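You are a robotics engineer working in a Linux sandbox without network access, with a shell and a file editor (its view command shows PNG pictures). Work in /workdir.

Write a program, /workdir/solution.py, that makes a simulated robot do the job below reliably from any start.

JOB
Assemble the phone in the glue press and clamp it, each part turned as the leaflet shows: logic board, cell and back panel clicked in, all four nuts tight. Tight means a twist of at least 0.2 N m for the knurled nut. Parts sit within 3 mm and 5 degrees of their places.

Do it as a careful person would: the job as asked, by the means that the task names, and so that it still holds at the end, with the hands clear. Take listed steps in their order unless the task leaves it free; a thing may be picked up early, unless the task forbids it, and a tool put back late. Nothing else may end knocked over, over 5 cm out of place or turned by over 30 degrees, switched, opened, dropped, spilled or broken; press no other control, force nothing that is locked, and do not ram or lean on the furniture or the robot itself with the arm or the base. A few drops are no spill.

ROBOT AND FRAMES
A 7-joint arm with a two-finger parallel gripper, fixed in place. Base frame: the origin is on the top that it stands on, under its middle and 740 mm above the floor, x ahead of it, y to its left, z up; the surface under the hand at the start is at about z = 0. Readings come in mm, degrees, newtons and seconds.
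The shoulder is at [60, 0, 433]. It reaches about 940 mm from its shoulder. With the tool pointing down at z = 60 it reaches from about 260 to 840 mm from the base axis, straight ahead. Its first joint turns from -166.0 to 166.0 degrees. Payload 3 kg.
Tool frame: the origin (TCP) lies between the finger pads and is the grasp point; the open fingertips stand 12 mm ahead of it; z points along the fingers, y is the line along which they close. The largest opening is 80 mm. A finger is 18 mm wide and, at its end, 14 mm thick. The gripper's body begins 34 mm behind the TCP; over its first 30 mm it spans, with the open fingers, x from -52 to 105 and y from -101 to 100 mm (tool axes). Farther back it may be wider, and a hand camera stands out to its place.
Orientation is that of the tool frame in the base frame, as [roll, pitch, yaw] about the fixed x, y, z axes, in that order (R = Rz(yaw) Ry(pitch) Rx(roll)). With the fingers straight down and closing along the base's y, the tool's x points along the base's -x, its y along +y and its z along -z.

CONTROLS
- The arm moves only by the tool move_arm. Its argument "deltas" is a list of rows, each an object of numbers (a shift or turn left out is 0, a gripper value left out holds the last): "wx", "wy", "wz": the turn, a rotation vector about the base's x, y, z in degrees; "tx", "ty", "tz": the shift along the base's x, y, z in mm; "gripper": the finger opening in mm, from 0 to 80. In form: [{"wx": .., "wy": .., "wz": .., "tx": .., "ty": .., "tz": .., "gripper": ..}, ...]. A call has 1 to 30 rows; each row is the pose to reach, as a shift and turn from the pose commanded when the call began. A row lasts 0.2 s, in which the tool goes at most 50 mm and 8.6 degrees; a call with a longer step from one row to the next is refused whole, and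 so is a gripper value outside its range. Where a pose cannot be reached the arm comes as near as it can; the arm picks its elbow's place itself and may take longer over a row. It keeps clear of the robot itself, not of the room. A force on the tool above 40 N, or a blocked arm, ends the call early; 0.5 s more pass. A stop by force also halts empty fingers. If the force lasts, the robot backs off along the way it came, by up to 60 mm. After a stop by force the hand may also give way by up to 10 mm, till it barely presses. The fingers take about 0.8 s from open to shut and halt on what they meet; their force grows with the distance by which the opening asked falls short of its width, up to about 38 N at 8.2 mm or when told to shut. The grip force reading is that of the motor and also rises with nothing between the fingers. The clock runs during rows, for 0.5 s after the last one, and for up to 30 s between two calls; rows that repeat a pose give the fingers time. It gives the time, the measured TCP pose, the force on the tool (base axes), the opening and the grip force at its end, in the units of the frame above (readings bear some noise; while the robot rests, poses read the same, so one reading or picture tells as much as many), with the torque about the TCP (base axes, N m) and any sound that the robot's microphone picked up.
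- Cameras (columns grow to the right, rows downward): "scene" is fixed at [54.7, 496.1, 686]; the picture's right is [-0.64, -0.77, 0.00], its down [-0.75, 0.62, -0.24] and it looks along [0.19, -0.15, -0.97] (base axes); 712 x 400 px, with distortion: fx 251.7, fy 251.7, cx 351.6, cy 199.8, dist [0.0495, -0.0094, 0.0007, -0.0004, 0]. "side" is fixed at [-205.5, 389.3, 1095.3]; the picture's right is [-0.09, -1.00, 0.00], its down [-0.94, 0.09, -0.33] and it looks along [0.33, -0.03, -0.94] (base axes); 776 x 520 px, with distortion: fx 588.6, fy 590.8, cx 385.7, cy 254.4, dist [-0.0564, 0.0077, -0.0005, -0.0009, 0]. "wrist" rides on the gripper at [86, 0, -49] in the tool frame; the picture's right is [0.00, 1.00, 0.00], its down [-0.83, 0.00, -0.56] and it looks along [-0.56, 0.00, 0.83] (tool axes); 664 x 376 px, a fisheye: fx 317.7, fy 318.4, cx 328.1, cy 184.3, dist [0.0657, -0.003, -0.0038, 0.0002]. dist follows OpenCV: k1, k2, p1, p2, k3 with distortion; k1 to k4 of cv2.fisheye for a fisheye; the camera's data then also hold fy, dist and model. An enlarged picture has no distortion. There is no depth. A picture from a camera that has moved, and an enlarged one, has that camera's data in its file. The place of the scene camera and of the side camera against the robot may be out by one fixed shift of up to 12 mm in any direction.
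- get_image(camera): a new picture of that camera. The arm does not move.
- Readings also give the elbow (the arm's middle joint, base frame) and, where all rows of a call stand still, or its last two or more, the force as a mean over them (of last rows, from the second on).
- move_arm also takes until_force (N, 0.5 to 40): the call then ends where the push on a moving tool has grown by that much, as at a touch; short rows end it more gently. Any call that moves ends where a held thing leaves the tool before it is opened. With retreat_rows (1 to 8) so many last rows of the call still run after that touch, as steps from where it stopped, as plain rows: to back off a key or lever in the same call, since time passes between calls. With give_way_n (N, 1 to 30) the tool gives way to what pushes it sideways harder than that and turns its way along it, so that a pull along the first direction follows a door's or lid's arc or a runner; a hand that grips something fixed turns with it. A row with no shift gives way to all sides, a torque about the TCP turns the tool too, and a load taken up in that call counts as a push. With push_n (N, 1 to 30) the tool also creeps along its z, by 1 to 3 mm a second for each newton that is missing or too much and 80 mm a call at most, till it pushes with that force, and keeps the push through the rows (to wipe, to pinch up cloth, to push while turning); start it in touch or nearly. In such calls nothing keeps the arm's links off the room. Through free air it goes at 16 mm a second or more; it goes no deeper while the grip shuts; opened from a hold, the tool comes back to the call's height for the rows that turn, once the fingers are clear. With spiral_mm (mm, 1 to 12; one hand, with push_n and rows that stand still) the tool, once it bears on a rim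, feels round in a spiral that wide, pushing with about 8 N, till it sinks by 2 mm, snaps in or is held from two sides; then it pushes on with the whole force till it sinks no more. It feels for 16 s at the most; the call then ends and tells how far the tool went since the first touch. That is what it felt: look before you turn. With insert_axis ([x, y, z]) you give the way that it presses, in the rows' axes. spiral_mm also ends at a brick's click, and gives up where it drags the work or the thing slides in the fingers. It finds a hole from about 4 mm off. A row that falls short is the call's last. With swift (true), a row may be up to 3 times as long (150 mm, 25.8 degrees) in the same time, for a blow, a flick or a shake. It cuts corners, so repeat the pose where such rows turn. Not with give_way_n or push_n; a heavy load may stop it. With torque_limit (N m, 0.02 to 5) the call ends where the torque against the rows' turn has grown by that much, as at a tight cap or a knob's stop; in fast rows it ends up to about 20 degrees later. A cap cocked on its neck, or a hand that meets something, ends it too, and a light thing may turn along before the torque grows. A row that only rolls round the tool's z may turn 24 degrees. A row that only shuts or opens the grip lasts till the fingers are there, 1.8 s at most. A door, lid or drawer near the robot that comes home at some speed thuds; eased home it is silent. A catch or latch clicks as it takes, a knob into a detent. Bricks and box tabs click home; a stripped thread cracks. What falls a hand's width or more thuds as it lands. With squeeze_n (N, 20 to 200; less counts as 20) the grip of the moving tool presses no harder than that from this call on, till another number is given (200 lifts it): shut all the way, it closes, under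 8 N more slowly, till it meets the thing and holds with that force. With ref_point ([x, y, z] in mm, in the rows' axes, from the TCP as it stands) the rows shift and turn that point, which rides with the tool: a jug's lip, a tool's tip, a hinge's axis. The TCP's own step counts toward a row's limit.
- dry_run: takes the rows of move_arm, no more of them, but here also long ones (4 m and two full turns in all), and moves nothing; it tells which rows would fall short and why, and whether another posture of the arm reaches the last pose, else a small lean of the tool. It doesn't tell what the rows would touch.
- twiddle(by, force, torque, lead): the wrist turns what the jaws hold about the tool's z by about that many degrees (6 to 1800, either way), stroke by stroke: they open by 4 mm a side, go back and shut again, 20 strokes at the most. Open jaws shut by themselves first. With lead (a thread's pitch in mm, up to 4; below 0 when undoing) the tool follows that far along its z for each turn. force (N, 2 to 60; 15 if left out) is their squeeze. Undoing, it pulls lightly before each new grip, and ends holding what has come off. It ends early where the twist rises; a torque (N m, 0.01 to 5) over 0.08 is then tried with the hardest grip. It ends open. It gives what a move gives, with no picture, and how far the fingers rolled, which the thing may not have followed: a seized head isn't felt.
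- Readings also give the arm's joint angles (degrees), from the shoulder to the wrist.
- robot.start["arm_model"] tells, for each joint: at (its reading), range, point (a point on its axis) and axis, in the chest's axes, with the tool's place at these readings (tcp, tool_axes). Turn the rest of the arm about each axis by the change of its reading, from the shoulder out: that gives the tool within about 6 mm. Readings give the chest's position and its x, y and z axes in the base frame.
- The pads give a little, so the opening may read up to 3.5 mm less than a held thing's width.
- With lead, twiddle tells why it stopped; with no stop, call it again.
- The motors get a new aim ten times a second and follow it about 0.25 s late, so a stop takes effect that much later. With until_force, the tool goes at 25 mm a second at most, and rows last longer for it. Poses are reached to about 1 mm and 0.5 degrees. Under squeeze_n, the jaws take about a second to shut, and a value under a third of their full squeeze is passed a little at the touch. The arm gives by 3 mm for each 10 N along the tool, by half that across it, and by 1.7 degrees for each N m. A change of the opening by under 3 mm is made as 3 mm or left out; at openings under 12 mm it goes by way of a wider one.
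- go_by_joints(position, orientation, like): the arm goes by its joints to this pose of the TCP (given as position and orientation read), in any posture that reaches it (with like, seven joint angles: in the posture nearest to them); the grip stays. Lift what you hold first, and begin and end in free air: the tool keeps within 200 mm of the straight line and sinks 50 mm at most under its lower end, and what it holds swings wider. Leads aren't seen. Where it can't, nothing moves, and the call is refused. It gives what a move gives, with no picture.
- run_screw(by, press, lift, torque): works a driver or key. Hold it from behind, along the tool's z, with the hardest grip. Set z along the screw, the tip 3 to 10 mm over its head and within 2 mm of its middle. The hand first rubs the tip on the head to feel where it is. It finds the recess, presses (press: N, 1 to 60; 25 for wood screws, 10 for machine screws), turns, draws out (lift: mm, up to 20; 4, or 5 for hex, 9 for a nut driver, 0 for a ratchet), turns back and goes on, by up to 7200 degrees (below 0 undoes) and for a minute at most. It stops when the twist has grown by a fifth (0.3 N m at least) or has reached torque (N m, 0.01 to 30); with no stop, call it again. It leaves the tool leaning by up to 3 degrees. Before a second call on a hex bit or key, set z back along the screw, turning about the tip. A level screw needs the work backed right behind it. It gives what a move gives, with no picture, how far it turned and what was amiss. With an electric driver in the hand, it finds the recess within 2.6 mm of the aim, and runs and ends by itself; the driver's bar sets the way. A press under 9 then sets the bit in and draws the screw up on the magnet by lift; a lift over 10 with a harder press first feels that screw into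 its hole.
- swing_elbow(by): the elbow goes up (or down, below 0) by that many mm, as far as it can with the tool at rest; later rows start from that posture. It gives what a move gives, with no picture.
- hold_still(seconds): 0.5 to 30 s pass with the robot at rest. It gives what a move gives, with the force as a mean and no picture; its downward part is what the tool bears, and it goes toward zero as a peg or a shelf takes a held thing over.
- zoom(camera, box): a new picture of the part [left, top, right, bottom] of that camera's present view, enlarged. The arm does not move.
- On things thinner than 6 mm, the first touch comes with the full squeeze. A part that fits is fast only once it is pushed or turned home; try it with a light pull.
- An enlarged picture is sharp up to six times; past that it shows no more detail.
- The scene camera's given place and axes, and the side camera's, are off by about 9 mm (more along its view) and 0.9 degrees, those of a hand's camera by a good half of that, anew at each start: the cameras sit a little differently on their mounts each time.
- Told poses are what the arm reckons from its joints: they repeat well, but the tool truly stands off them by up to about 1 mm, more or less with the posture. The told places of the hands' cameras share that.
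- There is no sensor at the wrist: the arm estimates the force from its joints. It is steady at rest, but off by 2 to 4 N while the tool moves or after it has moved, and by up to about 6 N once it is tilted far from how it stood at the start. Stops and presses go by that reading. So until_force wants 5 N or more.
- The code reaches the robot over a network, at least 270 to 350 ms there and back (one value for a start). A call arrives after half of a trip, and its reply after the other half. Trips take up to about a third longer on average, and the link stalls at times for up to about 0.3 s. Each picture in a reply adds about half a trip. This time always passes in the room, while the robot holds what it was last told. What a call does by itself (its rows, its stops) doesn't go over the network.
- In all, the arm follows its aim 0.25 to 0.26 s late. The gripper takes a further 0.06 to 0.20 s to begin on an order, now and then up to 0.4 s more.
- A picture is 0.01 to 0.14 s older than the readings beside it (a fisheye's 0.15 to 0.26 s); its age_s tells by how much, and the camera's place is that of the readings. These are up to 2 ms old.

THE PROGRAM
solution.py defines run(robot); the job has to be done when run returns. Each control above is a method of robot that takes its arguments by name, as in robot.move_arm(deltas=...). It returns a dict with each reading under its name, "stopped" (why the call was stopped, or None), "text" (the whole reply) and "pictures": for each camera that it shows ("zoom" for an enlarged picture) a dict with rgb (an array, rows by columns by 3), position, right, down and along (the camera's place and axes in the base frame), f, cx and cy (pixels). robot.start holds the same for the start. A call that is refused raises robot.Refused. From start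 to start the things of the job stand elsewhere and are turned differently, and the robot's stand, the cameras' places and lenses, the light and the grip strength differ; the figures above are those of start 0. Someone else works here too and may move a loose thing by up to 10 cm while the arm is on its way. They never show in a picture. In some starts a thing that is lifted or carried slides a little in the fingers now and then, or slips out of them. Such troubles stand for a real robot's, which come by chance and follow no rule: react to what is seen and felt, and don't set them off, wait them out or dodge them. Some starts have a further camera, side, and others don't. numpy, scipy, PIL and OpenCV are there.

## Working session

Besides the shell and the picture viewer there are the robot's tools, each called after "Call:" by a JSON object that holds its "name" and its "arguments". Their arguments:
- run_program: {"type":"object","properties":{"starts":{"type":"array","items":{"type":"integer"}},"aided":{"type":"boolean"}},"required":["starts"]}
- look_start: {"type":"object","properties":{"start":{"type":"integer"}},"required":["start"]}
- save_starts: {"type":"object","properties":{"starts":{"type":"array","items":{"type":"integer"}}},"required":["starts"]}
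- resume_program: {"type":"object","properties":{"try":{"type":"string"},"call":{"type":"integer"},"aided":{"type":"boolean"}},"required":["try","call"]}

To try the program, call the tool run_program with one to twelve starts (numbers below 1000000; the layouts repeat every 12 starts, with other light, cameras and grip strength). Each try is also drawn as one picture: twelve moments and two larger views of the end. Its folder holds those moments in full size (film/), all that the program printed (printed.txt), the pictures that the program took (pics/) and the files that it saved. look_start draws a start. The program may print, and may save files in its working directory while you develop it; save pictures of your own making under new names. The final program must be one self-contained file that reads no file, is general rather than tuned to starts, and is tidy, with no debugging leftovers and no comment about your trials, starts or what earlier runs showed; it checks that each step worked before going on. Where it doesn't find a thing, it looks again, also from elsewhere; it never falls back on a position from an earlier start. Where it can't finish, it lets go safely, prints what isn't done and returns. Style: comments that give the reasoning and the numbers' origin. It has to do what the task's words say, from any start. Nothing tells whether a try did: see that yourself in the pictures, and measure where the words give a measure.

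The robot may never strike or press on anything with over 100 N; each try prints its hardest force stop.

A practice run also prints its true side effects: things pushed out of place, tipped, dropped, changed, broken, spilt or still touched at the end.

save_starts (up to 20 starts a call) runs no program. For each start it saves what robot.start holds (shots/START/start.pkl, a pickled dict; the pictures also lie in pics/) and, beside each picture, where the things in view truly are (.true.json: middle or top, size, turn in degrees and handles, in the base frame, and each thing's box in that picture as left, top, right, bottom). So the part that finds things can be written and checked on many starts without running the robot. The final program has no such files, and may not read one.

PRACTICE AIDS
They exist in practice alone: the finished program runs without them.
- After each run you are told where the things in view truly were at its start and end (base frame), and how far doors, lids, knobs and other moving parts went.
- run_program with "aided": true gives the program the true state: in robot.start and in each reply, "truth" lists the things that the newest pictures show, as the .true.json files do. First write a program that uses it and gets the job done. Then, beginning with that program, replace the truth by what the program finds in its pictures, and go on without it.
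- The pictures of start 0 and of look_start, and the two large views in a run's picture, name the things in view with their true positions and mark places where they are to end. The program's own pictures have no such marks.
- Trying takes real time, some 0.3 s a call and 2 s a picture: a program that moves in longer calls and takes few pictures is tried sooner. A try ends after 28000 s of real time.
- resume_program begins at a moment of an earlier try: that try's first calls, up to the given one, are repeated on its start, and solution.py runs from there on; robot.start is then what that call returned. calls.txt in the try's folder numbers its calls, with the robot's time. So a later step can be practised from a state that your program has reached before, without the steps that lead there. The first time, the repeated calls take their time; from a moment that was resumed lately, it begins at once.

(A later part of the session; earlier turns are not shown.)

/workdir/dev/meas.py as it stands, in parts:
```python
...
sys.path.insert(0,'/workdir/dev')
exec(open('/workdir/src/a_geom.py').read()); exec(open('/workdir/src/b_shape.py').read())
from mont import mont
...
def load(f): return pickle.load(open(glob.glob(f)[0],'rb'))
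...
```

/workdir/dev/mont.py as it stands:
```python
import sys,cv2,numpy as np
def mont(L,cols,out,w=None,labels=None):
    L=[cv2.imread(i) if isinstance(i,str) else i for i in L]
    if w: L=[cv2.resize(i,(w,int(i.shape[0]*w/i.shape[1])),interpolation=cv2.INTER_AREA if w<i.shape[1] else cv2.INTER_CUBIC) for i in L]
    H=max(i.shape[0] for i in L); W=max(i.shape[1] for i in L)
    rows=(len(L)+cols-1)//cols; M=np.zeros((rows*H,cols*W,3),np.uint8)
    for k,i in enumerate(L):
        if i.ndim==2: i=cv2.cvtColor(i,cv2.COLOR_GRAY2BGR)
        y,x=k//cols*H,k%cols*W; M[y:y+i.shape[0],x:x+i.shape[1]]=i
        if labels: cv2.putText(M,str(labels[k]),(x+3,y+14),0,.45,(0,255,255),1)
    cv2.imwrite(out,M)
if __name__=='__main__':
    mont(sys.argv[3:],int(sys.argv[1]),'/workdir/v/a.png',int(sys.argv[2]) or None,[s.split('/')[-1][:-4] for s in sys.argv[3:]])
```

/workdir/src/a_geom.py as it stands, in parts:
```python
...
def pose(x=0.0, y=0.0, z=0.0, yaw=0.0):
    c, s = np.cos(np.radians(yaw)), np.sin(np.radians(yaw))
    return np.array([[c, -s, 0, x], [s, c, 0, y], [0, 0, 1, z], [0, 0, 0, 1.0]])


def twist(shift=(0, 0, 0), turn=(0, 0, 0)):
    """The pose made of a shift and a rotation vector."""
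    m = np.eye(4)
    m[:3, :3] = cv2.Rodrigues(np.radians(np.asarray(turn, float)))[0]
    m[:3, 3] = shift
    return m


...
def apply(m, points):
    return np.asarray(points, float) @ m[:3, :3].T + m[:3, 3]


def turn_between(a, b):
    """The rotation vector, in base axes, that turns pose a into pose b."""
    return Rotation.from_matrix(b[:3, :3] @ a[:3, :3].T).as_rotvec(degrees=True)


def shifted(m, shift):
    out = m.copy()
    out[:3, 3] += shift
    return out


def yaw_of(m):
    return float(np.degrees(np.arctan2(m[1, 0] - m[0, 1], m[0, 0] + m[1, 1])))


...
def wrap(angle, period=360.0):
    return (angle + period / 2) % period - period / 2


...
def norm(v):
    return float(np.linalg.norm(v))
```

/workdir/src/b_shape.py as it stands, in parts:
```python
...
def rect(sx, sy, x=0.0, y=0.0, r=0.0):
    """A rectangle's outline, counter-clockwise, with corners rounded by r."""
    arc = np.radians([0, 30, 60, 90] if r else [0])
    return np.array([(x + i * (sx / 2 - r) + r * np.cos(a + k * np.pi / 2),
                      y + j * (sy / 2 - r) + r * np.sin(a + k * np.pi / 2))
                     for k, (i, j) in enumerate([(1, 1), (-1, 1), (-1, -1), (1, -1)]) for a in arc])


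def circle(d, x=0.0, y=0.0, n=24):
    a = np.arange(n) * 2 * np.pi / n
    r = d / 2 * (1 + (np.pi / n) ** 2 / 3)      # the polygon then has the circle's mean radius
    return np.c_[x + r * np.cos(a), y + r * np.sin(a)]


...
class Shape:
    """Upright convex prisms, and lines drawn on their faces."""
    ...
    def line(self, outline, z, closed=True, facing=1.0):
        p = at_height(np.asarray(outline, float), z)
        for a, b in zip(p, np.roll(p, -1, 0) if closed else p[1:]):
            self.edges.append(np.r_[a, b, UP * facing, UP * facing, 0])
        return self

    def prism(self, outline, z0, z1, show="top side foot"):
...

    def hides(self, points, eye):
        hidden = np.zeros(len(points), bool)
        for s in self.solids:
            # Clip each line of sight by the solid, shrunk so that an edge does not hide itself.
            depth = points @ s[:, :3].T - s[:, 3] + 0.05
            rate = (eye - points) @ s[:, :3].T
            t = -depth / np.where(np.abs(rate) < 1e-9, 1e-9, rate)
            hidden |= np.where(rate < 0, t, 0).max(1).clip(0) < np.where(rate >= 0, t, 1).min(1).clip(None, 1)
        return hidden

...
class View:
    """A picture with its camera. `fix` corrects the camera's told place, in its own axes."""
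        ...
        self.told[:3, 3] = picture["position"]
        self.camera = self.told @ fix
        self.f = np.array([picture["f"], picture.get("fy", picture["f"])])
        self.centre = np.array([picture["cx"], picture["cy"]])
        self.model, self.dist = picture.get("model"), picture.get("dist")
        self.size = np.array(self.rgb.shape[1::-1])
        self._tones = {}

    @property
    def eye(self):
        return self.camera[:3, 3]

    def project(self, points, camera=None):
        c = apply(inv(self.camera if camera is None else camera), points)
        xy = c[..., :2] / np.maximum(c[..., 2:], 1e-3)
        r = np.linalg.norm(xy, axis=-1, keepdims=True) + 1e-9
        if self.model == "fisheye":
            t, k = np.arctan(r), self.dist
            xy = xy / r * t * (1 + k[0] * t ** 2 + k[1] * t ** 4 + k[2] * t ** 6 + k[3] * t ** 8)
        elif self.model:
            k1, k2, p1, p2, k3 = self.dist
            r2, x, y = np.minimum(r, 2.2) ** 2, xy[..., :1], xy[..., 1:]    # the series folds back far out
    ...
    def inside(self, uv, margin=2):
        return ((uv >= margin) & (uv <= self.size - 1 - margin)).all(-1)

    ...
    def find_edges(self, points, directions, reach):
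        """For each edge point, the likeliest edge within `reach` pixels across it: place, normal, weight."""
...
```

```bash
cd /workdir; python3 - <<'E'
s=open('src/b_shape.py').read()
s=s.replace('''    def hides(self, points, eye):''','''    def distance(self, points):
        """How far each point lies outside the solids (less than the true distance near corners)."""
        return np.min([(points @ s[:, :3].T - s[:, 3]).max(-1) for s in self.solids], 0)

    def hides(self, points, eye):''')
open('src/b_shape.py','w').write(s)
E
cat > src/c_fit.py <<'E'


def fit(shape, start, views, spread, reaches, screen=None, calibrate=False):
    """Move a shape from `start` till its edges lie on those in the pictures.

    spread: how far off the start may be, as standard deviations (x, y, z, and turns about them).
    reaches: how far to look for each edge, in mm, round by round.
    screen: a shape, in the base frame, that hides parts of this one.
    calibrate: also correct the place of the camera on its mount, alike in all views.
    Returns the pose and the share of the visible edges that the pictures bear out.
    """
    spread = np.r_[spread[:3], np.radians(spread[3:])]
    # Each picture's told place is steady to about 0.1 mm; between postures it is off by some more.
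    prior = np.r_[spread, [5, 5, 5, 0.02, 0.02, 0.02] if calibrate else [1e-6] * 6,
                  np.full(3 * len(views), 0.3 if calibrate else 0.12)]
    x = np.zeros(len(prior))
    cameras = [view.camera for view in views]

    def unpack():
        place = start.copy()
        place[:3, :3] = twist(turn=np.degrees(x[3:6]))[:3, :3] @ start[:3, :3]
        place[:3, 3] += x[:3]
        for view, camera, own in zip(views, cameras, x[12:].reshape(-1, 3)):
            view.camera = shifted(camera, own) @ twist(x[6:9], np.degrees(x[9:12]))
        return place

    place, support = start, 0.0
    for reach in reaches:
        found = []
        for view in views:
            scale = view.scale(place[:3, 3])
            points, along = shape.seen(apply(inv(place), view.eye), max(shape.length / 900, 3 / scale))
            keep = view.inside(view.project(apply(place, points)), 6)
            if screen is not None:
                keep &= ~screen.hides(apply(place, points), view.eye)
            points, along = points[keep], along[keep]
            pixels = max(2.5, reach * scale)
            found.append((points, pixels) + view.find_edges(apply(place, points), along @ place[:3, :3].T, pixels))
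        if sum(len(f[0]) for f in found) < 12:
            support = 0.0
            break
        for _ in range(3):
            normal, pull, hits = np.diag(prior ** -2.0), -x / prior ** 2, []
            for k, (view, (points, pixels, uv, n, weight)) in enumerate(zip(views, found)):
                p = apply(place, points)
                seen = view.project(p)
                miss = ((uv - seen) * n).sum(1)
                g = np.stack([((view.project(p + 0.01 * e) - seen) * n).sum(1) / 0.01 for e in np.eye(3)], 1)
                rows = np.zeros((len(p), len(x)))
                rows[:, :6] = np.c_[g, np.cross(p - place[:3, 3], g)]
                rows[:, 6:12] = -np.c_[g @ view.camera[:3, :3], np.cross(p - view.eye, g) @ view.camera[:3, :3]]
                rows[:, 12 + 3 * k:15 + 3 * k] = -g
                # An edge is found to 0.4 px and known to 0.05 mm; neighbours err alike, so 40 count at most.
                noise = 0.4 ** 2 + (0.05 * view.scale(place[:3, 3])) ** 2
                w = weight / (1 + (4 * miss / pixels) ** 2) / noise / max(1, len(p) / 40)
                normal += rows.T @ (rows * w[:, None])
                pull += rows.T @ (w * miss)
                hits.append(np.minimum(1, 2 * weight) * (miss ** 2 < 6 * noise))
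            x += np.linalg.solve(normal, pull)
            place = unpack()
            support = float(np.concatenate(hits).mean())
    for view, camera in zip(views, cameras):
        view.camera = camera @ twist(x[6:9], np.degrees(x[9:12]))
    return place, support
E
python3 - <<'E'
s=open('/workdir/src/b_shape.py').read()
s=s.replace('''    def distance(self, points):''','''    @property
    def length(self):
        e = np.array(self.edges)
        return np.linalg.norm(e[:, 3:6] - e[:, :3], axis=1).sum()

    def distance(self, points):''')
open('/workdir/src/b_shape.py','w').write(s)
E
cat > src/d_things.py <<'E'
# ----------------------------------------------------------------------------
# The things. Their sizes are measured from close pictures. Each has its origin in
# the middle of its underside, and its axes are those of the press once it is built
# in: x along the phone, away from the arrow.
# ----------------------------------------------------------------------------

CORNERS = [(-1, 1), (1, -1), (-1, -1), (1, 1)]      # crosswise, the order in which one tightens a clamp
STUDS = [(38 * i, 47 * j) for i, j in CORNERS]
BASE_TOP, PAD_TOP, GUIDE_TOP, STUD_TOP = 12.0, 15.0, 30.4, 58.6
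FLOOR = PAD_TOP + 3.0                               # of the chassis in the press


def block(sx, sy, height, r=0.0):
    return Shape().prism(rect(sx, sy, r=r), 0, height)


def press_shape():
    s = Shape().prism(rect(189.4, 129.4), 0, BASE_TOP, "top").prism(rect(124, 58), BASE_TOP, PAD_TOP, "top")
    s.line([(-72.5, -12.4), (-72.5, 12.4), (-89.8, 0)], BASE_TOP)
    bevel = GUIDE_TOP - 1.6                         # the guides lead in by 1.5 mm
    for i in (1, -1):
        s.prism(rect(3.7, 69.2, i * 65.8), BASE_TOP, GUIDE_TOP, "top")
        s.prism(rect(5.2, 69.2, i * 65), BASE_TOP, bevel, "")
        s.line([(i * 62.4, -29.4), (i * 62.4, 29.4)], bevel, False)
    for i, j in CORNERS:
        s.prism(rect(12.1, 3.7, i * 56.35, j * 32.75), BASE_TOP, GUIDE_TOP, "")
        s.line(np.array([(62.4, 34.6), (50.3, 34.6), (50.3, 30.9), (62.4, 30.9)]) * (i, j), GUIDE_TOP, False)
        s.prism(rect(12.1, 5.2, i * 56.35, j * 32), BASE_TOP, bevel, "")
        s.line([(i * 62.4, j * 29.4), (i * 50.3, j * 29.4)], bevel, False)
        s.line(circle(7.6, 86 * i, 56 * j, 12), BASE_TOP + 1.5)
    for x, y in STUDS:
        s.prism(circle(6, x, y, 12), BASE_TOP, 35.7, "").prism(circle(6, x, y, 12), 35.7, STUD_TOP - 1, "side foot")
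        s.line(circle(4, x, y, 12), STUD_TOP)
    return s


def chassis_shape():
    s = Shape().prism(rect(124, 58, r=4), 0, 3, "foot").line(rect(124, 58, r=4), 8).line(rect(120, 54), 8)
    for i in (1, -1):
        s.prism(rect(2, 54, i * 61), 3, 8, "").prism(rect(120, 2, 0, i * 28), 3, 8, "")
    for rib in (rect(1.5, 54, -25.25), rect(1.5, 54, 40.85), rect(34, 1.5, -43, 12.25),
                rect(18.4, 1.5, 50.8, -5.25), rect(1.5, 14, -45.3, 20)):
        s.prism(rib, 3, 5.3, "top")
    return s.line(rect(56.5, 12.2, 8), 3)


def board_shape(sx, sy, hole, chips):
    s = block(sx, sy, 2.1)
    for outline, top in chips:
        s.prism(outline, 2.1, top)
    for i, j in CORNERS:
        s.line(circle(3.5, hole[0] * i, hole[1] * j, 12), 2.1)
    return s


PRESS = press_shape()
SHAPES = {
    "chassis": chassis_shape(),
    "camera": block(12.8, 12.8, 3.7).prism(circle(10), 3.7, 4.9).line(circle(5.4), 4.9),
    "buzzer": block(17.2, 12.8, 4.4).line(rect(10, 8), 4.5),
    "speaker": block(17.1, 19.8, 4.6).line(rect(10.4, 14.2, r=5.15), 4.6),
    "port board": board_shape(17.1, 30.3, (6.1, 12.4), [(rect(8, 10, -3, 7), 4.2), (rect(7, 8, 3.5, -10), 3.8)]),
    "logic board": board_shape(32.8, 37.3, (14, 16), [(rect(15.2, 24, -7.2, -4), 4), (rect(8.6, 20, 9.6, 6), 4.35)]),
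    "cell": block(63.4, 52.8, 4.5).line([(-25.4, -26.4), (-25.4, 26.4)], 4.5, False),
    "back panel": block(124, 58, 1.5, 4).line(circle(13, -53.3, 20), 1.5).line(circle(9.5, -53.3, 20), 1.5),
    "pressure plate": Shape().prism(rect(123, 57, r=4), 0, 3, "foot").prism(rect(123, 57, r=4), 3, 10),
    "sleeve": Shape().prism(circle(15), 0, 22.5, "side foot").line(circle(14), 23).line(circle(7.2), 23),
    "bar": block(20, 118, 10, 3).line(circle(7.2, 0, 47), 10).line(circle(7.2, 0, -47), 10),
    "nut": Shape().prism(circle(14), 0, 5, "side foot").prism(circle(25.5), 5, 12, "side foot")
                  .line(circle(22.9), 13).line(circle(6.5), 13),
}
E
cat > src/e_arm.py <<'E'
# ----------------------------------------------------------------------------
# The arm: its geometry, and the calls that move it.
# ----------------------------------------------------------------------------

TIP = 12.0      # the fingertips stand this far ahead of the TCP
CAMERA = np.array([[0, -0.8269, -0.5624, 86], [1, 0, 0, 0], [0, -0.5624, 0.8269, -48.6], [0, 0, 0, 1]])


def hand(at, yaw, pitch=0.0, roll=0.0):
    """A tool pose with the fingers down and the camera's side toward yaw; pitch swings the fingers that way."""
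    return pose(*at, yaw) @ np.diag([1.0, -1, -1, 1]) @ twist(turn=(0, pitch, 0)) @ twist(turn=(roll, 0, 0))


def between(a, b, share):
    m = twist(turn=turn_between(a, b) * share) @ a
    m[:3, 3] = a[:3, 3] + (b[:3, 3] - a[:3, 3]) * share
    return m


def finger_screen(gap):
    """The fingers in the tool frame, a little oversize, as something that hides."""
    s = Shape()
    for i in (1, -1):
        for thick, z0, z1 in ((15.5, -7, 12.5), (27, -34, -7)):
            s.prism(rect(19.5, thick + 1, 0, i * (gap / 2 + thick / 2 - 0.5)), z0, z1, "")
    return s


class Arm:
    def __init__(self, robot):
        self.robot = robot
        self.fix = np.eye(4)            # of the wrist camera on its mount
        self.lens = View(robot.start["pictures"]["wrist"])
        self.note(robot.start)
        self.aim = self.tcp             # the pose last commanded: rows count from it

    def note(self, reply):
        self.reply = reply
        self.tcp = np.eye(4)
        self.tcp[:3, :3] = Rotation.from_euler("xyz", reply["orientation"], degrees=True).as_matrix()
        self.tcp[:3, 3] = reply["position"]
        self.joints = np.array(reply["joint angles"], float)
        self.gap = reply["finger_gap"]
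        return reply

    def rows(self, poses):
        return [dict(zip(("tx", "ty", "tz", "wx", "wy", "wz"),
                         np.r_[p[:3, 3] - self.aim[:3, 3], turn_between(self.aim, p)].tolist())) for p in poses]

    def move(self, *goals, step=45.0, gap=None, rest=1, **options):
        """Go through the poses in straight lines, `step` mm a row. True if the arm got to the last."""
        path = [self.aim]
        for goal in goals:
            last = path[-1]
            n = int(max(norm(goal[:3, 3] - last[:3, 3]) / step, norm(turn_between(last, goal)) / 8)) + 1
            path += [between(last, goal, (k + 1) / n) for k in range(n)]
        path = path[1:] + [path[-1]] * rest
        while path:
            part, path = path[:30], path[30:]
            rows = [row if gap is None else dict(row, gripper=float(gap)) for row in self.rows(part)]
            reply = self.note(self.robot.move_arm(deltas=rows, **options))
            if reply["stopped"] or "out of reach" in reply["text"]:
                self.aim = self.tcp
                return False
            self.aim = part[-1]
        return True

    def grip(self, gap, **options):
        return self.move(self.aim, gap=gap, **options)

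    def go_by_joints(self, goal, like):
        try:
            self.note(self.robot.go_by_joints(
                position=goal[:3, 3].tolist(), like=np.asarray(like, float).tolist(),
                orientation=Rotation.from_matrix(goal[:3, :3]).as_euler("xyz", degrees=True).tolist()))
        except self.robot.Refused:
            return False
        there = not self.reply["stopped"] and norm(self.tcp[:3, 3] - goal[:3, 3]) < 3
        self.aim = goal if there else self.tcp
        return there

    def look(self, point, field):
        """An enlarged picture from the wrist camera that takes in `field` mm round the point."""
        self.lens.camera = self.tcp @ CAMERA @ self.fix
        half = np.clip(field / 2 * self.lens.scale(point), self.lens.size[0] / 12, 200)    # sharp up to six times
        middle = np.clip(self.lens.project(np.asarray(point, float)), (half, 20), self.lens.size - (half, 20))
        box = np.r_[middle - (half, 20), middle + (half, 20)]
        return View(self.robot.zoom(camera="wrist", box=[int(b) for b in box])["pictures"]["zoom"], self.fix)
E
cat > dev/build.py <<'E'
import glob,sys
src=[open(f).read().rstrip('\n') for f in sorted(glob.glob('/workdir/src/*.py'))]
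txt=src[0]
for s in src[1:]: txt+='\n\n\n'+s.lstrip('\n')
for f in sys.argv[1:]: txt+='\n\n\n'+open(f).read()
open('/workdir/solution.py','w').write(txt.rstrip('\n')+'\n')
compile(txt,'s','exec')
E
cat > dev/p1.py <<'E'
import pickle
np.set_printoptions(precision=2,suppress=True,linewidth=150)
N=[0]
def save(v,tag,*ov):
    im=v.rgb[:,:,::-1].copy()
    for sh,T in ov:
        for u in v.project(apply(T,sh.seen(apply(inv(T),v.eye),.5)[0])):
            if v.inside(u): im[int(round(u[1])),int(round(u[0]))]=(0,255,0)
    N[0]+=1; cv2.imwrite(f'v{N[0]:02d}_{tag}.png',im); pickle.dump((v.rgb,v.told,v.camera,v.f,v.centre),open(f'v{N[0]:02d}_{tag}.pkl','wb'))
def sh(T): return np.r_[T[:3,3],Rotation.from_matrix(T[:3,:3]).as_euler('xyz',degrees=True)]
def say(a,tag):
    r=a.reply; t=r['text']; extra=[l for l in t.split('\n') if l.split(':')[0] not in ('time','position','orientation','ft_force','wrist_torque','finger_gap','grasp_force','joint angles','elbow','chest position','chest axes',"joints allow a turn about the tool's z of")]
    print(tag,'| t',r['time'],'z',r['position'][2],'err',a.tcp[:3,3]-a.aim[:3,3],'F',r['ft_force'],'gap',r['finger_gap'],r['grasp_force'],extra)
def like(G):
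    b=np.degrees(np.arctan2(G[1,3],G[0,3]-60)); y=np.degrees(np.arctan2(G[1,1],G[0,1]))+90
    return [b,20,0,120,0,40,wrap(b-y+180+45)-45]
def viewpose(p,yaw,d,pitch):
    H=hand((0,0,0),yaw,pitch); C=H@CAMERA; return shifted(H,np.array(p)-C[:3,3]-d*C[:3,2])
def travel(a,G,h=130):
    up=lambda T:shifted(T,UP*max(0,h-T[2,3]))
    a.move(up(a.aim),rest=0)
    if not a.go_by_joints(up(G),like(G)): print('refused'); a.move(up(G))
    a.move(G)
def calibrate(a,P):
    V=[]; y0=yaw_of(P); c=apply(P,(0,0,20))
    for yaw,d,pitch in[(0,330,0),(-90,220,0),(-90,220,34),(0,200,34),(70,220,20),(0,190,-5)]:
        travel(a,viewpose(c,y0+yaw,d,pitch),200); V.append(a.look(c,230))
    P,s=fit(PRESS,P,V,(10,10,.5,.1,.1,5),(8,6,4,3,2,1.5,1,.6,.5),calibrate=True)
    a.fix=inv(V[0].told)@V[0].camera; print('press',sh(P),s,'fix',sh(a.fix))
    for v in V: save(v,'cal',(PRESS,P))
    return P
def run(robot):
    a=Arm(robot); P=calibrate(a,pose(445,119,0,-135))
    H=hand(apply(P,(65.8,0,GUIDE_TOP+TIP+6)),yaw_of(P)); travel(a,H); a.grip(0); say(a,'shut')
    for k in range(2):
        a.move(shifted(H,-12*UP),step=1,until_force=5); say(a,'touch'); a.move(H)
    pickle.dump((P,a.fix),open('cal.pkl','wb'))
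    # where is the back of the hand? lower it over a stud
    for x in (-46,-36):
        H=hand((0,0,0),yaw_of(P)+180); H=shifted(H,apply(P,(38,47,STUD_TOP))-apply(H,(x,60,-34)))
        travel(a,shifted(H,8*UP)); a.move(shifted(H,-3*UP),step=1,until_force=5); say(a,f'back {x} expected {H[2,3]:.1f}'); a.move(shifted(H,80*UP))
    for box in ([200,300,456,340],[200,200,456,376],[0,0,664,376],[400,20,660,60]):
        p=robot.zoom(camera='wrist',box=box)['pictures']['zoom']; print(box,p['rgb'].shape,p['f'],p['cx'],p['cy'],p['along'])
    print(a.tcp@CAMERA)
E
python3 dev/build.py dev/p1.py
```

```text
(no output)
```

Call:
{"name": "run_program", "arguments": {"starts": [11], "aided": true}}

```text
start 11: the program ran to its end; ended at 64 s after 46 calls; force stops 0; side effects: none; picture: runs/009_start11/film.png
truly, at the start (base frame, mm): phone chassis middle [608.0, 250.0, 20.0], turned -135.0 degrees; rear camera middle [530.0, 385.0, 18.0], turned -135.0 degrees; buzzer motor middle [488.0, 342.0, 18.0], turned -135.0 degrees; ringer speaker middle [569.0, 346.0, 18.0], turned -135.0 degrees; port board middle [530.0, 300.0, 18.0], turned -135.0 degrees; pressure plate middle [383.0, -114.0, 21.0], turned -135.0 degrees; clamp bar middle [324.0, 2.0, 21.0], turned -135.0 degrees; clamp bar middle [274.0, -48.0, 21.0], turned -135.0 degrees; stop sleeve middle [313.0, 144.0, 12.0], turned -78.0 degrees; stop sleeve middle [404.0, -166.0, 12.0], turned 12.0 degrees; stop sleeve middle [523.0, 3.0, 12.0], turned 21.0 degrees; stop sleeve middle [315.0, 60.0, 20.0], turned -103.0 degrees; logic board middle [583.0, 431.0, 18.0], turned -135.0 degrees; pouch cell middle [643.0, 477.0, 18.0], turned -135.0 degrees; back panel middle [721.0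, 363.0, 17.0], turned -135.0 degrees; knurled nut middle [276.0, -290.0, 8.0], turned -54.0 degrees
truly, at the end (base frame, mm): phone chassis middle [608.0, 250.0, 20.0], turned -135.0 degrees; rear camera middle [530.0, 385.0, 18.0], turned -135.0 degrees; buzzer motor middle [488.0, 342.0, 18.0], turned -135.0 degrees; ringer speaker middle [569.0, 346.0, 18.0], turned -135.0 degrees; port board middle [530.0, 300.0, 18.0], turned -135.0 degrees; pressure plate middle [383.0, -114.0, 21.0], turned -135.0 degrees; clamp bar middle [324.0, 2.0, 21.0], turned -135.0 degrees; clamp bar middle [274.0, -48.0, 21.0], turned -135.0 degrees; stop sleeve middle [313.0, 144.0, 12.0], turned -78.0 degrees; stop sleeve middle [404.0, -166.0, 12.0], turned 12.0 degrees; stop sleeve middle [523.0, 3.0, 12.0], turned 21.0 degrees; stop sleeve middle [315.0, 60.0, 20.0], turned -103.0 degrees; logic board middle [583.0, 431.0, 18.0], turned -135.0 degrees; pouch cell middle [643.0, 477.0, 18.0], turned -135.0 degrees; back panel middle [721.0, 363.0, 17.0], turned -135.0 degrees; knurled nut middle [276.0, -290.0, 8.0], turned -54.0 degrees
press [ 445.4   119.27   -0.74   -0.01    0.1  -135.04] 0.7918294072151184 fix [2.5  0.23 1.63 0.36 0.44 0.13]
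shut | t 37.5 z 47.4 err [ 0.02  0.49 -0.14] F [-2.8, 1.4, 0.5] gap 0.0 23.6 ['mean force: [-2.8, 1.34, 0.49]']
touch | t 40.0 z 42.2 err [0. 0. 0.] F [1.3, 0.3, -1.1] gap 0.0 23.6 ["stopped in row 8: the force on the tool changed by as much as was asked; the commanded pose now lies on the row's line, as far along as the tool got"]
touch | t 43.5 z 42.2 err [0. 0. 0.] F [-0.3, 2.4, -0.5] gap 0.0 23.5 ["stopped in row 8: the force on the tool changed by as much as was asked; the commanded pose now lies on the row's line, as far along as the tool got"]
back -46 expected 23.8 | t 53.4 z 27.2 err [0. 0. 0.] F [-0.7, 0.7, -0.7] gap 0.0 23.2 ["stopped in row 7: the force on the tool changed by as much as was asked; the commanded pose now lies on the row's line, as far along as the tool got"]
back -36 expected 23.8 | t 60.8 z 27.2 err [0. 0. 0.] F [-1.7, 1.7, -0.5] gap 0.0 23.4 ["stopped in row 8: the force on the tool changed by as much as was asked; the commanded pose now lies on the row's line, as far along as the tool got"]
[200, 300, 456, 340] (664, 664, 3) 733.6 332.2 -7.7 [-0.4  -0.39 -0.83]
[200, 200, 456, 376] (664, 664, 3) 705.0 332.2 66.5 [-0.4  -0.39 -0.83]
[0, 0, 664, 376] (664, 664, 3) 154.8 331.8 331.8 [-0.4  -0.39 -0.83]
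[400, 20, 660, 60] (664, 664, 3) 447.5 -107.3 614.7 [-0.4  -0.39 -0.83]
[[  0.7   -0.59  -0.4  495.54]
 [ -0.71  -0.58  -0.4  187.14]
 [  0.     0.56  -0.83 152.2 ]
 [  0.     0.     0.     1.  ]]
```

```bash
cd /workdir; python3 dev/mont.py 3 440 runs/009_start11/v0*.png; cat runs/009_start11/calls.txt | tr '\n' ';'
```

```text
1 0.9 s move_arm;2 3.1 s go_by_joints;3 4.3 s move_arm;4 4.6 s zoom;5 5.7 s move_arm;6 8.6 s go_by_joints;7 10.0 s move_arm;8 10.3 s zoom;9 11.6 s move_arm;10 14.0 s go_by_joints;11 15.4 s move_arm;12 15.7 s zoom;13 17.1 s move_arm;14 19.4 s go_by_joints;15 20.8 s move_arm;16 21.1 s zoom;17 22.4 s move_arm;18 24.3 s go_by_joints;19 25.5 s move_arm;20 25.8 s zoom;21 26.9 s move_arm;22 29.2 s go_by_joints;23 30.6 s move_arm;24 30.9 s zoom;25 32.8 s move_arm;26 34.1 s go_by_joints;27 35.5 s move_arm;28 37.5 s move_arm;29 40.0 s move_arm;30 41.1 s move_arm;31 43.5 s move_arm;32 44.7 s move_arm;33 45.9 s move_arm;34 49.6 s go_by_joints;35 51.2 s move_arm;36 53.4 s move_arm;37 54.8 s move_arm;38 55.8 s move_arm;39 56.8 s go_by_joints;40 58.4 s move_arm;41 60.8 s move_arm;42 62.2 s move_arm;43 62.5 s zoom;44 62.9 s zoom;45 63.4 s zoom;46 63.8 s zoom;
```

View /workdir/v/a.png

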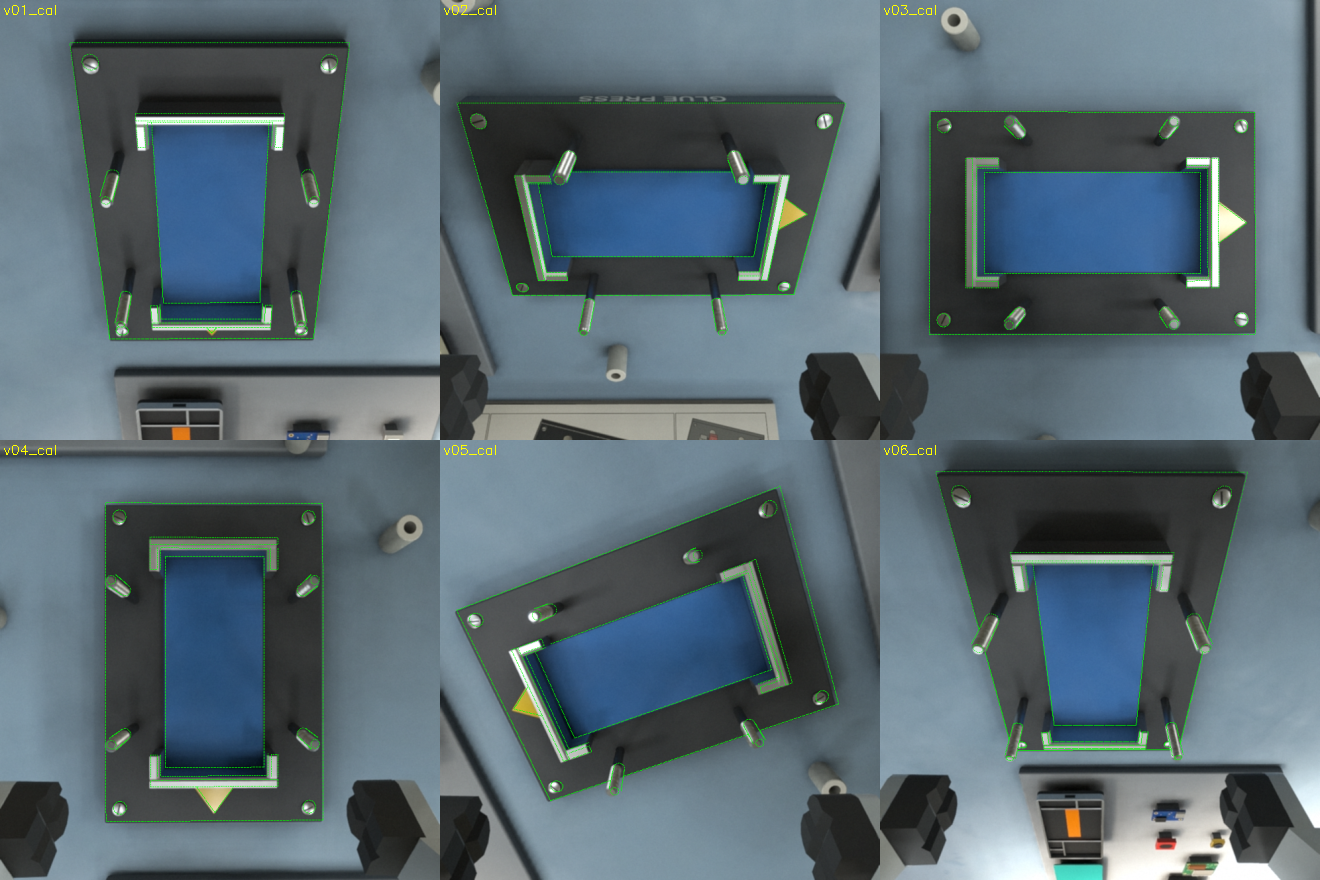

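```bash
cd /workdir; sed -i '/^def run(robot):/,$d' dev/p1.py; cat >> dev/p1.py <<'E'
TN={'chassis':'phone chassis','camera':'rear camera','buzzer':'buzzer motor','speaker':'ringer speaker','port board':'port board','logic board':'logic board','cell':'pouch cell','back panel':'back panel','pressure plate':'pressure plate','bar':'clamp bar','sleeve':'stop sleeve','nut':'knurled nut'}
import json,glob
def truth(layout,kind):
    out={}
    for f in glob.glob(f'/workdir/shots/{layout}/pics/*.true.json'):
        for t in json.load(open(f))['things']:
            if t['name']==TN[kind]: out[tuple(t['centre'])]=pose(*t['centre'][:2],t['foot_top_z'][0],t['yaw'])
    return [out[k] for k in sorted(out)]
def screen(a): return Shape().add(finger_screen(a.gap),a.tcp,False)
def size(kind):
    e=np.array(SHAPES[kind].edges)[:,:3]; return e.max(0)-e.min(0)
def pick(a,kind,T,yaw,off,tip,w,squeeze=None):
    S=SHAPES[kind]; fld=max(size(kind)[:2])*1.3+25
    G=lambda T:pose(*T[:3,3],yaw_of(T))@hand((*off,tip+TIP),yaw)
    travel(a,shifted(G(T),UP*130)); a.grip(min(80,w+30)); v1=a.look(T[:3,3],fld); s1=screen(a)
    T,s=fit(S,T,[v1],(3,3,.5,.2,.2,3),(3,2,1,.6),s1)
    a.move(shifted(G(T),UP*35)); v2=a.look(T[:3,3],fld)
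    T1=T; T,s=fit(S,T,[v1,v2],(1,1,.7,.2,.2,2),(1.5,1,.6,.4),screen(a)); print(kind,'at',sh(T),round(s,2),'first',T1[:3,3]-T[:3,3]); save(v2,kind,(S,T))
    a.move(shifted(G(T),UP*10),gap=w+7,rest=3); a.move(G(T),step=4); say(a,' down')
    a.grip(0,**({'squeeze_n':squeeze} if squeeze else {})); say(a,' grip'); H=inv(a.tcp)@T
    a.move(shifted(a.aim,UP*50),step=15)
    return H
def inhand(a,kind,H):
    T0=a.tcp@H; v=a.look(T0[:3,3],max(size(kind)[:2])*1.2+20)
    T,s=fit(SHAPES[kind],T0,[v],(1,1,.25,2,2,2),(2,1.5,1,.6,.4),screen(a)); print(' in hand',sh(inv(T0)@T),round(s,2)); save(v,'held',(SHAPES[kind],T))
    return inv(a.tcp)@T
def settle(a,G):
    for k in range(4):
        a.move(G,step=3,until_force=8); e=a.tcp[:3,3]-G[:3,3]; say(a,' settle')
        if a.reply['stopped'] or norm(e[:2])<.3: break
        a.move(shifted(G,UP*3),rest=0)
def place(a,kind,H,P,seat,drop,w,built):
    S=SHAPES[kind]; G=lambda:shifted(P@seat,UP*drop)@inv(H)
    hov=lambda:shifted(G(),UP*(max(35,64-seat[2,3]-drop) if kind in('chassis','bar','sleeve','nut','back panel','pressure plate','cell') else 25))
    a.move(shifted(a.aim,UP*(110-a.aim[2,3])),shifted(G(),UP*(110-G()[2,3])),hov())
    H=inhand(a,kind,H)
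    v=a.look(apply(P,seat[:3,3]),150); sc=screen(a).add(S,a.tcp@H,False)
    P0=P; P,s=fit(built,P,[v],(.7,.7,.4,.05,.05,.2),(1.5,1,.6,.4),sc); print(' press',sh(inv(P0)@P),round(s,2)); save(v,'target',(built,P))
    a.move(shifted(G(),UP*(hov()[2,3]-G()[2,3]-3)),rest=0); settle(a,G())
    a.grip(w+3.5); say(a,' open'); a.move(shifted(a.aim,UP*50),step=15,gap=None); a.grip(min(80,w+30))
    return P
def check(a,kind,P,seat,built):
    S=SHAPES[kind]; v=a.look(apply(P,seat[:3,3]),max(size(kind)[:2])*1.3+30)
    T,s=fit(S,P@seat,[v],(1,1,1,3,3,3),(2,1.5,1,.6,.4),screen(a).add(built,P,False)); print(' lies',sh(inv(P@seat)@T),round(s,2)); save(v,'lies',(S,T))
    return T
def click(a,P,at,yaw,f=25):
    H=P@hand((at[0],at[1],at[2]+TIP+5),yaw); a.move(shifted(H,UP*25),gap=0,rest=3); a.move(H)
    a.move(shifted(H,-UP*8),step=1,until_force=5); say(a,' touch')
    a.move(shifted(a.aim,-UP*12),step=1,until_force=f); say(a,' push'); a.move(shifted(H,UP*40))
E
cat > dev/p2.py <<'E'
def run(robot):
    a=Arm(robot); P=calibrate(a,pose(445,119,0,-135))
    a.fix=a.fix@twist(inv(CAMERA)[:3,:3]@(0,0,-.55)); P=shifted(P,UP*.55); pickle.dump((P,a.fix),open('/workdir/dev/cal.pkl','wb'))
    built=Shape().add(PRESS)
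    for kind,xy,z,yaw,off,tip,w,drop in [('chassis',(0,0),15,0,(0,0),3,58,0.3),('buzzer',(-35.25,20),18,-90,(0,-3),2.3,17.2,.6),('camera',(-53,20),18,-90,(0,0),1.7,12.8,11.4),
        ('speaker',(50.8,-16.5),18,-90,(0,0),2.3,17.1,10.8),('port board',(50.8,11.25),18,-90,(0,0),-.3,17.1,13.4),('logic board',(-43,-7.75),18,0,(9.6,6),2.4,20,.5)]:
        H=pick(a,kind,truth(11,kind)[0],yaw,off,tip,w); seat=pose(*xy,z)
        P=place(a,kind,H,P,seat,drop,w,built); check(a,kind,P,seat,built); built.add(SHAPES[kind],seat)
    click(a,P,(-43,-7.75,22.4),0); check(a,kind,P,seat,Shape().add(PRESS))
E
python3 dev/build.py dev/p1.py dev/p2.py
```

```text
(no output)
```

Call:
{"name": "run_program", "arguments": {"starts": [11], "aided": true}}

```text
start 11: the program ran to its end; ended at 232 s after 164 calls; force stops 0; side effects: none; picture: runs/010_start11/film.png
truly, at the start (base frame, mm): phone chassis middle [608.0, 250.0, 20.0], turned -135.0 degrees; rear camera middle [530.0, 385.0, 18.0], turned -135.0 degrees; buzzer motor middle [488.0, 342.0, 18.0], turned -135.0 degrees; ringer speaker middle [569.0, 346.0, 18.0], turned -135.0 degrees; port board middle [530.0, 300.0, 18.0], turned -135.0 degrees; pressure plate middle [383.0, -114.0, 21.0], turned -135.0 degrees; clamp bar middle [324.0, 2.0, 21.0], turned -135.0 degrees; clamp bar middle [274.0, -48.0, 21.0], turned -135.0 degrees; stop sleeve middle [313.0, 144.0, 12.0], turned -78.0 degrees; stop sleeve middle [404.0, -166.0, 12.0], turned 12.0 degrees; stop sleeve middle [523.0, 3.0, 12.0], turned 21.0 degrees; stop sleeve middle [315.0, 60.0, 20.0], turned -103.0 degrees; logic board middle [583.0, 431.0, 18.0], turned -135.0 degrees; pouch cell middle [643.0, 477.0, 18.0], turned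 -135.0 degrees; back panel middle [721.0, 363.0, 17.0], turned -135.0 degrees; knurled nut middle [276.0, -290.0, 8.0], turned -54.0 degrees
truly, at the end (base frame, mm): phone chassis middle [446.0, 120.0, 19.0], turned -135.0 degrees; rear camera middle [499.0, 143.0, 20.0], turned -135.0 degrees; buzzer motor middle [486.0, 130.0, 20.0], turned -135.0 degrees; ringer speaker middle [401.0, 98.0, 22.0], turned -133.0 degrees; port board middle [418.0, 76.0, 20.0], turned -136.0 degrees; pressure plate middle [383.0, -114.0, 21.0], turned -135.0 degrees; clamp bar middle [324.0, 2.0, 21.0], turned -135.0 degrees; clamp bar middle [274.0, -48.0, 21.0], turned -135.0 degrees; stop sleeve middle [313.0, 144.0, 12.0], turned -78.0 degrees; stop sleeve middle [404.0, -166.0, 12.0], turned 12.0 degrees; stop sleeve middle [523.0, 3.0, 12.0], turned 21.0 degrees; stop sleeve middle [315.0, 60.0, 20.0], turned -103.0 degrees; logic board middle [582.0, 433.0, 18.0], turned -137.0 degrees; pouch cell middle [643.0, 477.0, 18.0], turned -135.0 degrees; back panel middle [721.0, 363.0, 17.0], turned -135.0 degrees; knurled nut middle [276.0, -290.0, 8.0], turned -54.0 degrees
 grip | t 141.5 z 29.8 err [ 0.64 -0.49  0.18] F [-2.2, 1.7, -1.3] gap 16.3 30.4 ['mean force: [-2.23, 1.72, -1.32]']
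 in hand [ 0.09 -0.25  0.3   0.03  0.12 -1.09] 0.8
 press [-0.18 -0.61  0.98  0.    0.03 -0.03] 0.65
 settle | t 150.9 z 43.3 err [-0.05 -0.41  0.46] F [0.3, 1.8, -1.5] gap 16.3 30.3 []
 settle | t 153.3 z 43.3 err [ 0.15 -0.61  0.46] F [0.5, 2.8, 0.7] gap 16.3 29.7 []
 settle | t 155.8 z 43.4 err [ 0.25 -0.71  0.56] F [-0.8, 1.6, -1.8] gap 16.3 30.5 []
 settle | t 158.2 z 43.3 err [ 0.05 -0.51  0.46] F [-0.6, 2.2, -1.4] gap 16.3 30.2 []
 open | t 160.7 z 46.3 err [ 0.25 -0.41  0.46] F [-1.2, 2.5, -0.9] gap 20.4 0.0 ['mean force: [-1.24, 2.49, -0.93]']
 lies [-0.35  0.77 -0.01  4.22 10.44  0.94] 0.43
port board at [ 529.45  299.38   15.18   -0.31   -0.1  -135.38] 0.81 first [0.   0.17 0.47]
 down | t 176.9 z 26.9 err [-0.15 -0.18  0.02] F [-1.1, 4.0, 0.1] gap 24.4 0.0 []
 grip | t 178.3 z 26.8 err [-0.25 -0.18 -0.08] F [-1.1, 4.0, 0.3] gap 16.3 29.8 ['mean force: [-1.1, 3.98, 0.27]']
 in hand [ 0.62 -0.58  0.17 -0.33  0.02  0.37] 0.65
 press [ 0.07  0.31  0.   -0.    0.04 -0.02] 0.67
 settle | t 187.5 z 42.9 err [-0.13  0.2   0.27] F [-1.5, 0.9, -1.1] gap 16.3 30.1 []
 open | t 188.9 z 42.9 err [-0.23  0.2   0.27] F [-1.5, 1.0, -1.0] gap 20.4 0.1 ['mean force: [-1.49, 0.94, -1.07]']
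 lies [-0.03 -1.2   1.61 -0.92  1.05  1.57] 0.64
logic board at [ 583.96  430.99   15.42   -0.06    0.01 -135.13] 0.75 first [ 0.07  0.15 -0.12]
 down | t 204.8 z 32.2 err [0.81 0.63 2.38] F [-4.0, 0.0, 5.1] gap 27.4 0.4 []
 grip | t 206.3 z 32.5 err [1.01 0.13 2.68] F [-1.6, -1.0, 5.4] gap 0.0 23.5 ['mean force: [-1.87, -0.71, 4.9]']
 in hand [ 0.15 -0.73  0.01 -2.06 -2.55  0.68] 0.38
 press [-0.56  0.87 -0.47 -0.01 -0.02 -0.02] 0.73
 settle | t 216.1 z 37.1 err [0. 0. 0.] F [-0.1, 1.5, 0.4] gap 0.0 23.5 ["stopped in row 9: the force on the tool changed by as much as was asked; the commanded pose now lies on the row's line, as far along as the tool got"]
 open | t 217.5 z 37.0 err [ 0.   0.1 -0.1] F [0.0, 1.8, -0.7] gap 24.1 0.1 ['mean force: [0.03, 1.76, -0.5]']
 lies [ 1.57  0.12  2.05  0.31 -3.06 -0.3 ] 0.39
 touch | t 227.0 z 31.0 err [-0.05  0.08  0.  ] F [0.6, 1.5, -1.1] gap 0.0 21.9 []
 push | t 230.0 z 30.1 err [0. 0. 0.] F [-0.7, 2.6, 1.0] gap 0.0 22.2 ["stopped in row 11: the force on the tool changed by as much as was asked; the commanded pose now lies on the row's line, as far along as the tool got"]
 lies [ 1.82 -0.05  2.21  0.72 -2.89 -0.39] 0.43
```

```bash
cd /workdir; head -c 4300 runs/010_start11/printed.txt | sed "s/\['mean force.*//; s/\[\"stopped.*/STOP/"; cd runs/010_start11; python3 ../../dev/mont.py 5 380 v1[1-9]*.png v2*.png v30*.png
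```

```text
press [ 445.39  119.2    -0.87   -0.02    0.11 -135.11] 0.7849372029304504 fix [2.53 0.13 1.75 0.36 0.42 0.2 ]
chassis at [ 608.31  250.42   15.54   -0.04    0.13 -135.18] 0.92 first [0.14 0.2  0.04]
 down | t 43.9 z 30.5 err [ 0.19  0.38 -0.04] F [-0.4, 3.1, -1.5] gap 65.1 0.1 []
 grip | t 45.8 z 30.7 err [0.19 0.38 0.16] F [-0.3, 2.9, -1.5] gap 57.4 29.7 
 in hand [-0.3   0.79 -0.05 -0.11  0.12 -0.23] 0.88
 press [ 0.11  0.29 -0.37 -0.02  0.01  0.07] 0.54
 settle | t 56.4 z 30.2 err [1.08 0.45 0.38] F [2.0, 4.4, 0.0] gap 57.4 29.7 []
 settle | t 58.8 z 30.3 err [0.68 0.55 0.48] F [1.5, 4.4, -0.1] gap 57.4 29.9 []
 settle | t 61.1 z 30.8 err [0.78 0.45 0.98] F [1.5, 5.3, -0.4] gap 57.4 29.6 []
 settle | t 63.5 z 30.4 err [0.68 0.75 0.58] F [3.0, 5.1, -1.2] gap 57.4 30.6 []
 open | t 66.1 z 32.1 err [ 0.78  0.35 -0.72] F [0.4, 3.4, -0.7] gap 61.4 0.1 
 lies [ 0.02  0.22  0.66 -0.08  0.61 -0.08] 0.79
buzzer at [ 487.61  341.32   13.99   -0.38    0.02 -135.23] 0.89 first [-0.23  0.41  0.71]
 down | t 83.1 z 28.6 err [ 0.61 -0.05  0.31] F [-1.4, 1.4, 1.5] gap 24.1 0.0 []
 grip | t 84.5 z 28.6 err [ 0.61 -0.15  0.31] F [-1.4, 1.4, 1.4] gap 16.3 29.9 
 in hand [-0.03  1.33  0.13  2.65 -0.1  -0.58] 0.55
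 press [-0.02 -0.48  0.17 -0.01 -0.02  0.03] 0.76
 settle | t 93.6 z 33.2 err [ 0.07 -0.13  0.45] F [-0.5, 0.2, 1.8] gap 16.3 30.0 []
 open | t 95.0 z 33.1 err [-0.03 -0.23  0.35] F [-1.1, 1.2, 0.4] gap 20.4 0.1 
 lies [-0.17 -0.73  1.97 -0.24 -0.97 -0.65] 0.89
camera at [ 529.72  384.02   14.65   -0.31   -0.08 -135.22] 0.82 first [-0.17  0.14  0.09]
 down | t 111.9 z 28.6 err [ 0.28 -0.02  0.25] F [-1.2, 4.6, -1.7] gap 19.2 0.1 []
 grip | t 113.3 z 28.7 err [0.28 0.08 0.35] F [-1.1, 4.6, -1.7] gap 11.8 29.9 
 in hand [ 0.1   0.36 -0.01  0.   -0.16 -0.25] 0.71
 press [-0.21  0.14 -0.53 -0.01  0.   -0.01] 0.7
 settle | t 122.5 z 42.8 err [ 0.15 -0.19  0.32] F [-1.3, 2.1, 0.7] gap 11.8 30.2 []
 open | t 124.0 z 42.9 err [ 0.15 -0.09  0.42] F [-1.3, 2.1, 0.7] gap 15.9 0.0 
 lies [-0.54 -3.11  4.69 -1.8   0.19  0.25] 0.54
speaker at [ 568.26  345.39   15.32   -0.49    0.12 -135.38] 0.96 first [-0.06  0.12  0.27]
 down | t 140.1 z 29.8 err [ 0.64 -0.49  0.18] F [-2.2, 1.7, -1.3] gap 24.1 0.2 []
 grip | t 141.5 z 29.8 err [ 0.64 -0.49  0.18] F [-2.2, 1.7, -1.3] gap 16.3 30.4 
 in hand [ 0.09 -0.25  0.3   0.03  0.12 -1.09] 0.8
 press [-0.18 -0.61  0.98  0.    0.03 -0.03] 0.65
 settle | t 150.9 z 43.3 err [-0.05 -0.41  0.46] F [0.3, 1.8, -1.5] gap 16.3 30.3 []
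 settle | t 153.3 z 43.3 err [ 0.15 -0.61  0.46] F [0.5, 2.8, 0.7] gap 16.3 29.7 []
 settle | t 155.8 z 43.4 err [ 0.25 -0.71  0.56] F [-0.8, 1.6, -1.8] gap 16.3 30.5 []
 settle | t 158.2 z 43.3 err [ 0.05 -0.51  0.46] F [-0.6, 2.2, -1.4] gap 16.3 30.2 []
 open | t 160.7 z 46.3 err [ 0.25 -0.41  0.46] F [-1.2, 2.5, -0.9] gap 20.4 0.0 
 lies [-0.35  0.77 -0.01  4.22 10.44  0.94] 0.43
port board at [ 529.45  299.38   15.18   -0.31   -0.1  -135.38] 0.81 first [0.   0.17 0.47]
 down | t 176.9 z 26.9 err [-0.15 -0.18  0.02] F [-1.1, 4.0, 0.1] gap 24.4 0.0 []
 grip | t 178.3 z 26.8 err [-0.25 -0.18 -0.08] F [-1.1, 4.0, 0.3] gap 16.3 29.8 
 in hand [ 0.62 -0.58  0.17 -0.33  0.02  0.37] 0.65
 press [ 0.07  0.31  0.   -0.    0.04 -0.02] 0.67
 settle | t 187.5 z 42.9 err [-0.13  0.2   0.27] F [-1.5, 0.9, -1.1] gap 16.3 30.1 []
 open | t 188.9 z 42.9 err [-0.23  0.2   0.27] F [-1.5, 1.0, -1.0] gap 20.4 0.1 
 lies [-0.03 -1.2   1.61 -0.92  1.05  1.57] 0.64
logic board at [ 583.96  430.99   15.42   -0.06    0.01 -135.13] 0.75 first [ 0.07  0.15 -0.12]
 down | t 204.8 z 32.2 err [0.81 0.63 2.38] F [-4.0, 0.0, 5.1] gap 27.4 0.4 []
 grip | t 206.3 z 32.5 err [1.01 0.13 2.68] F [-1.6, -1.0, 5.4] gap 0.0 23.5 
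 in hand [ 0.15 -0.73  0.01 -2.06 -2.55  0.68] 0.38
 press [-0.56  0.87 -0.47 -0.01 -0.02 -0.02] 0.73
 settle | t 216.1 z 37.1 err [0. 0. 0.] F [-0.1, 1.5, 0.4] gap 0.0 23.5 STOP
```

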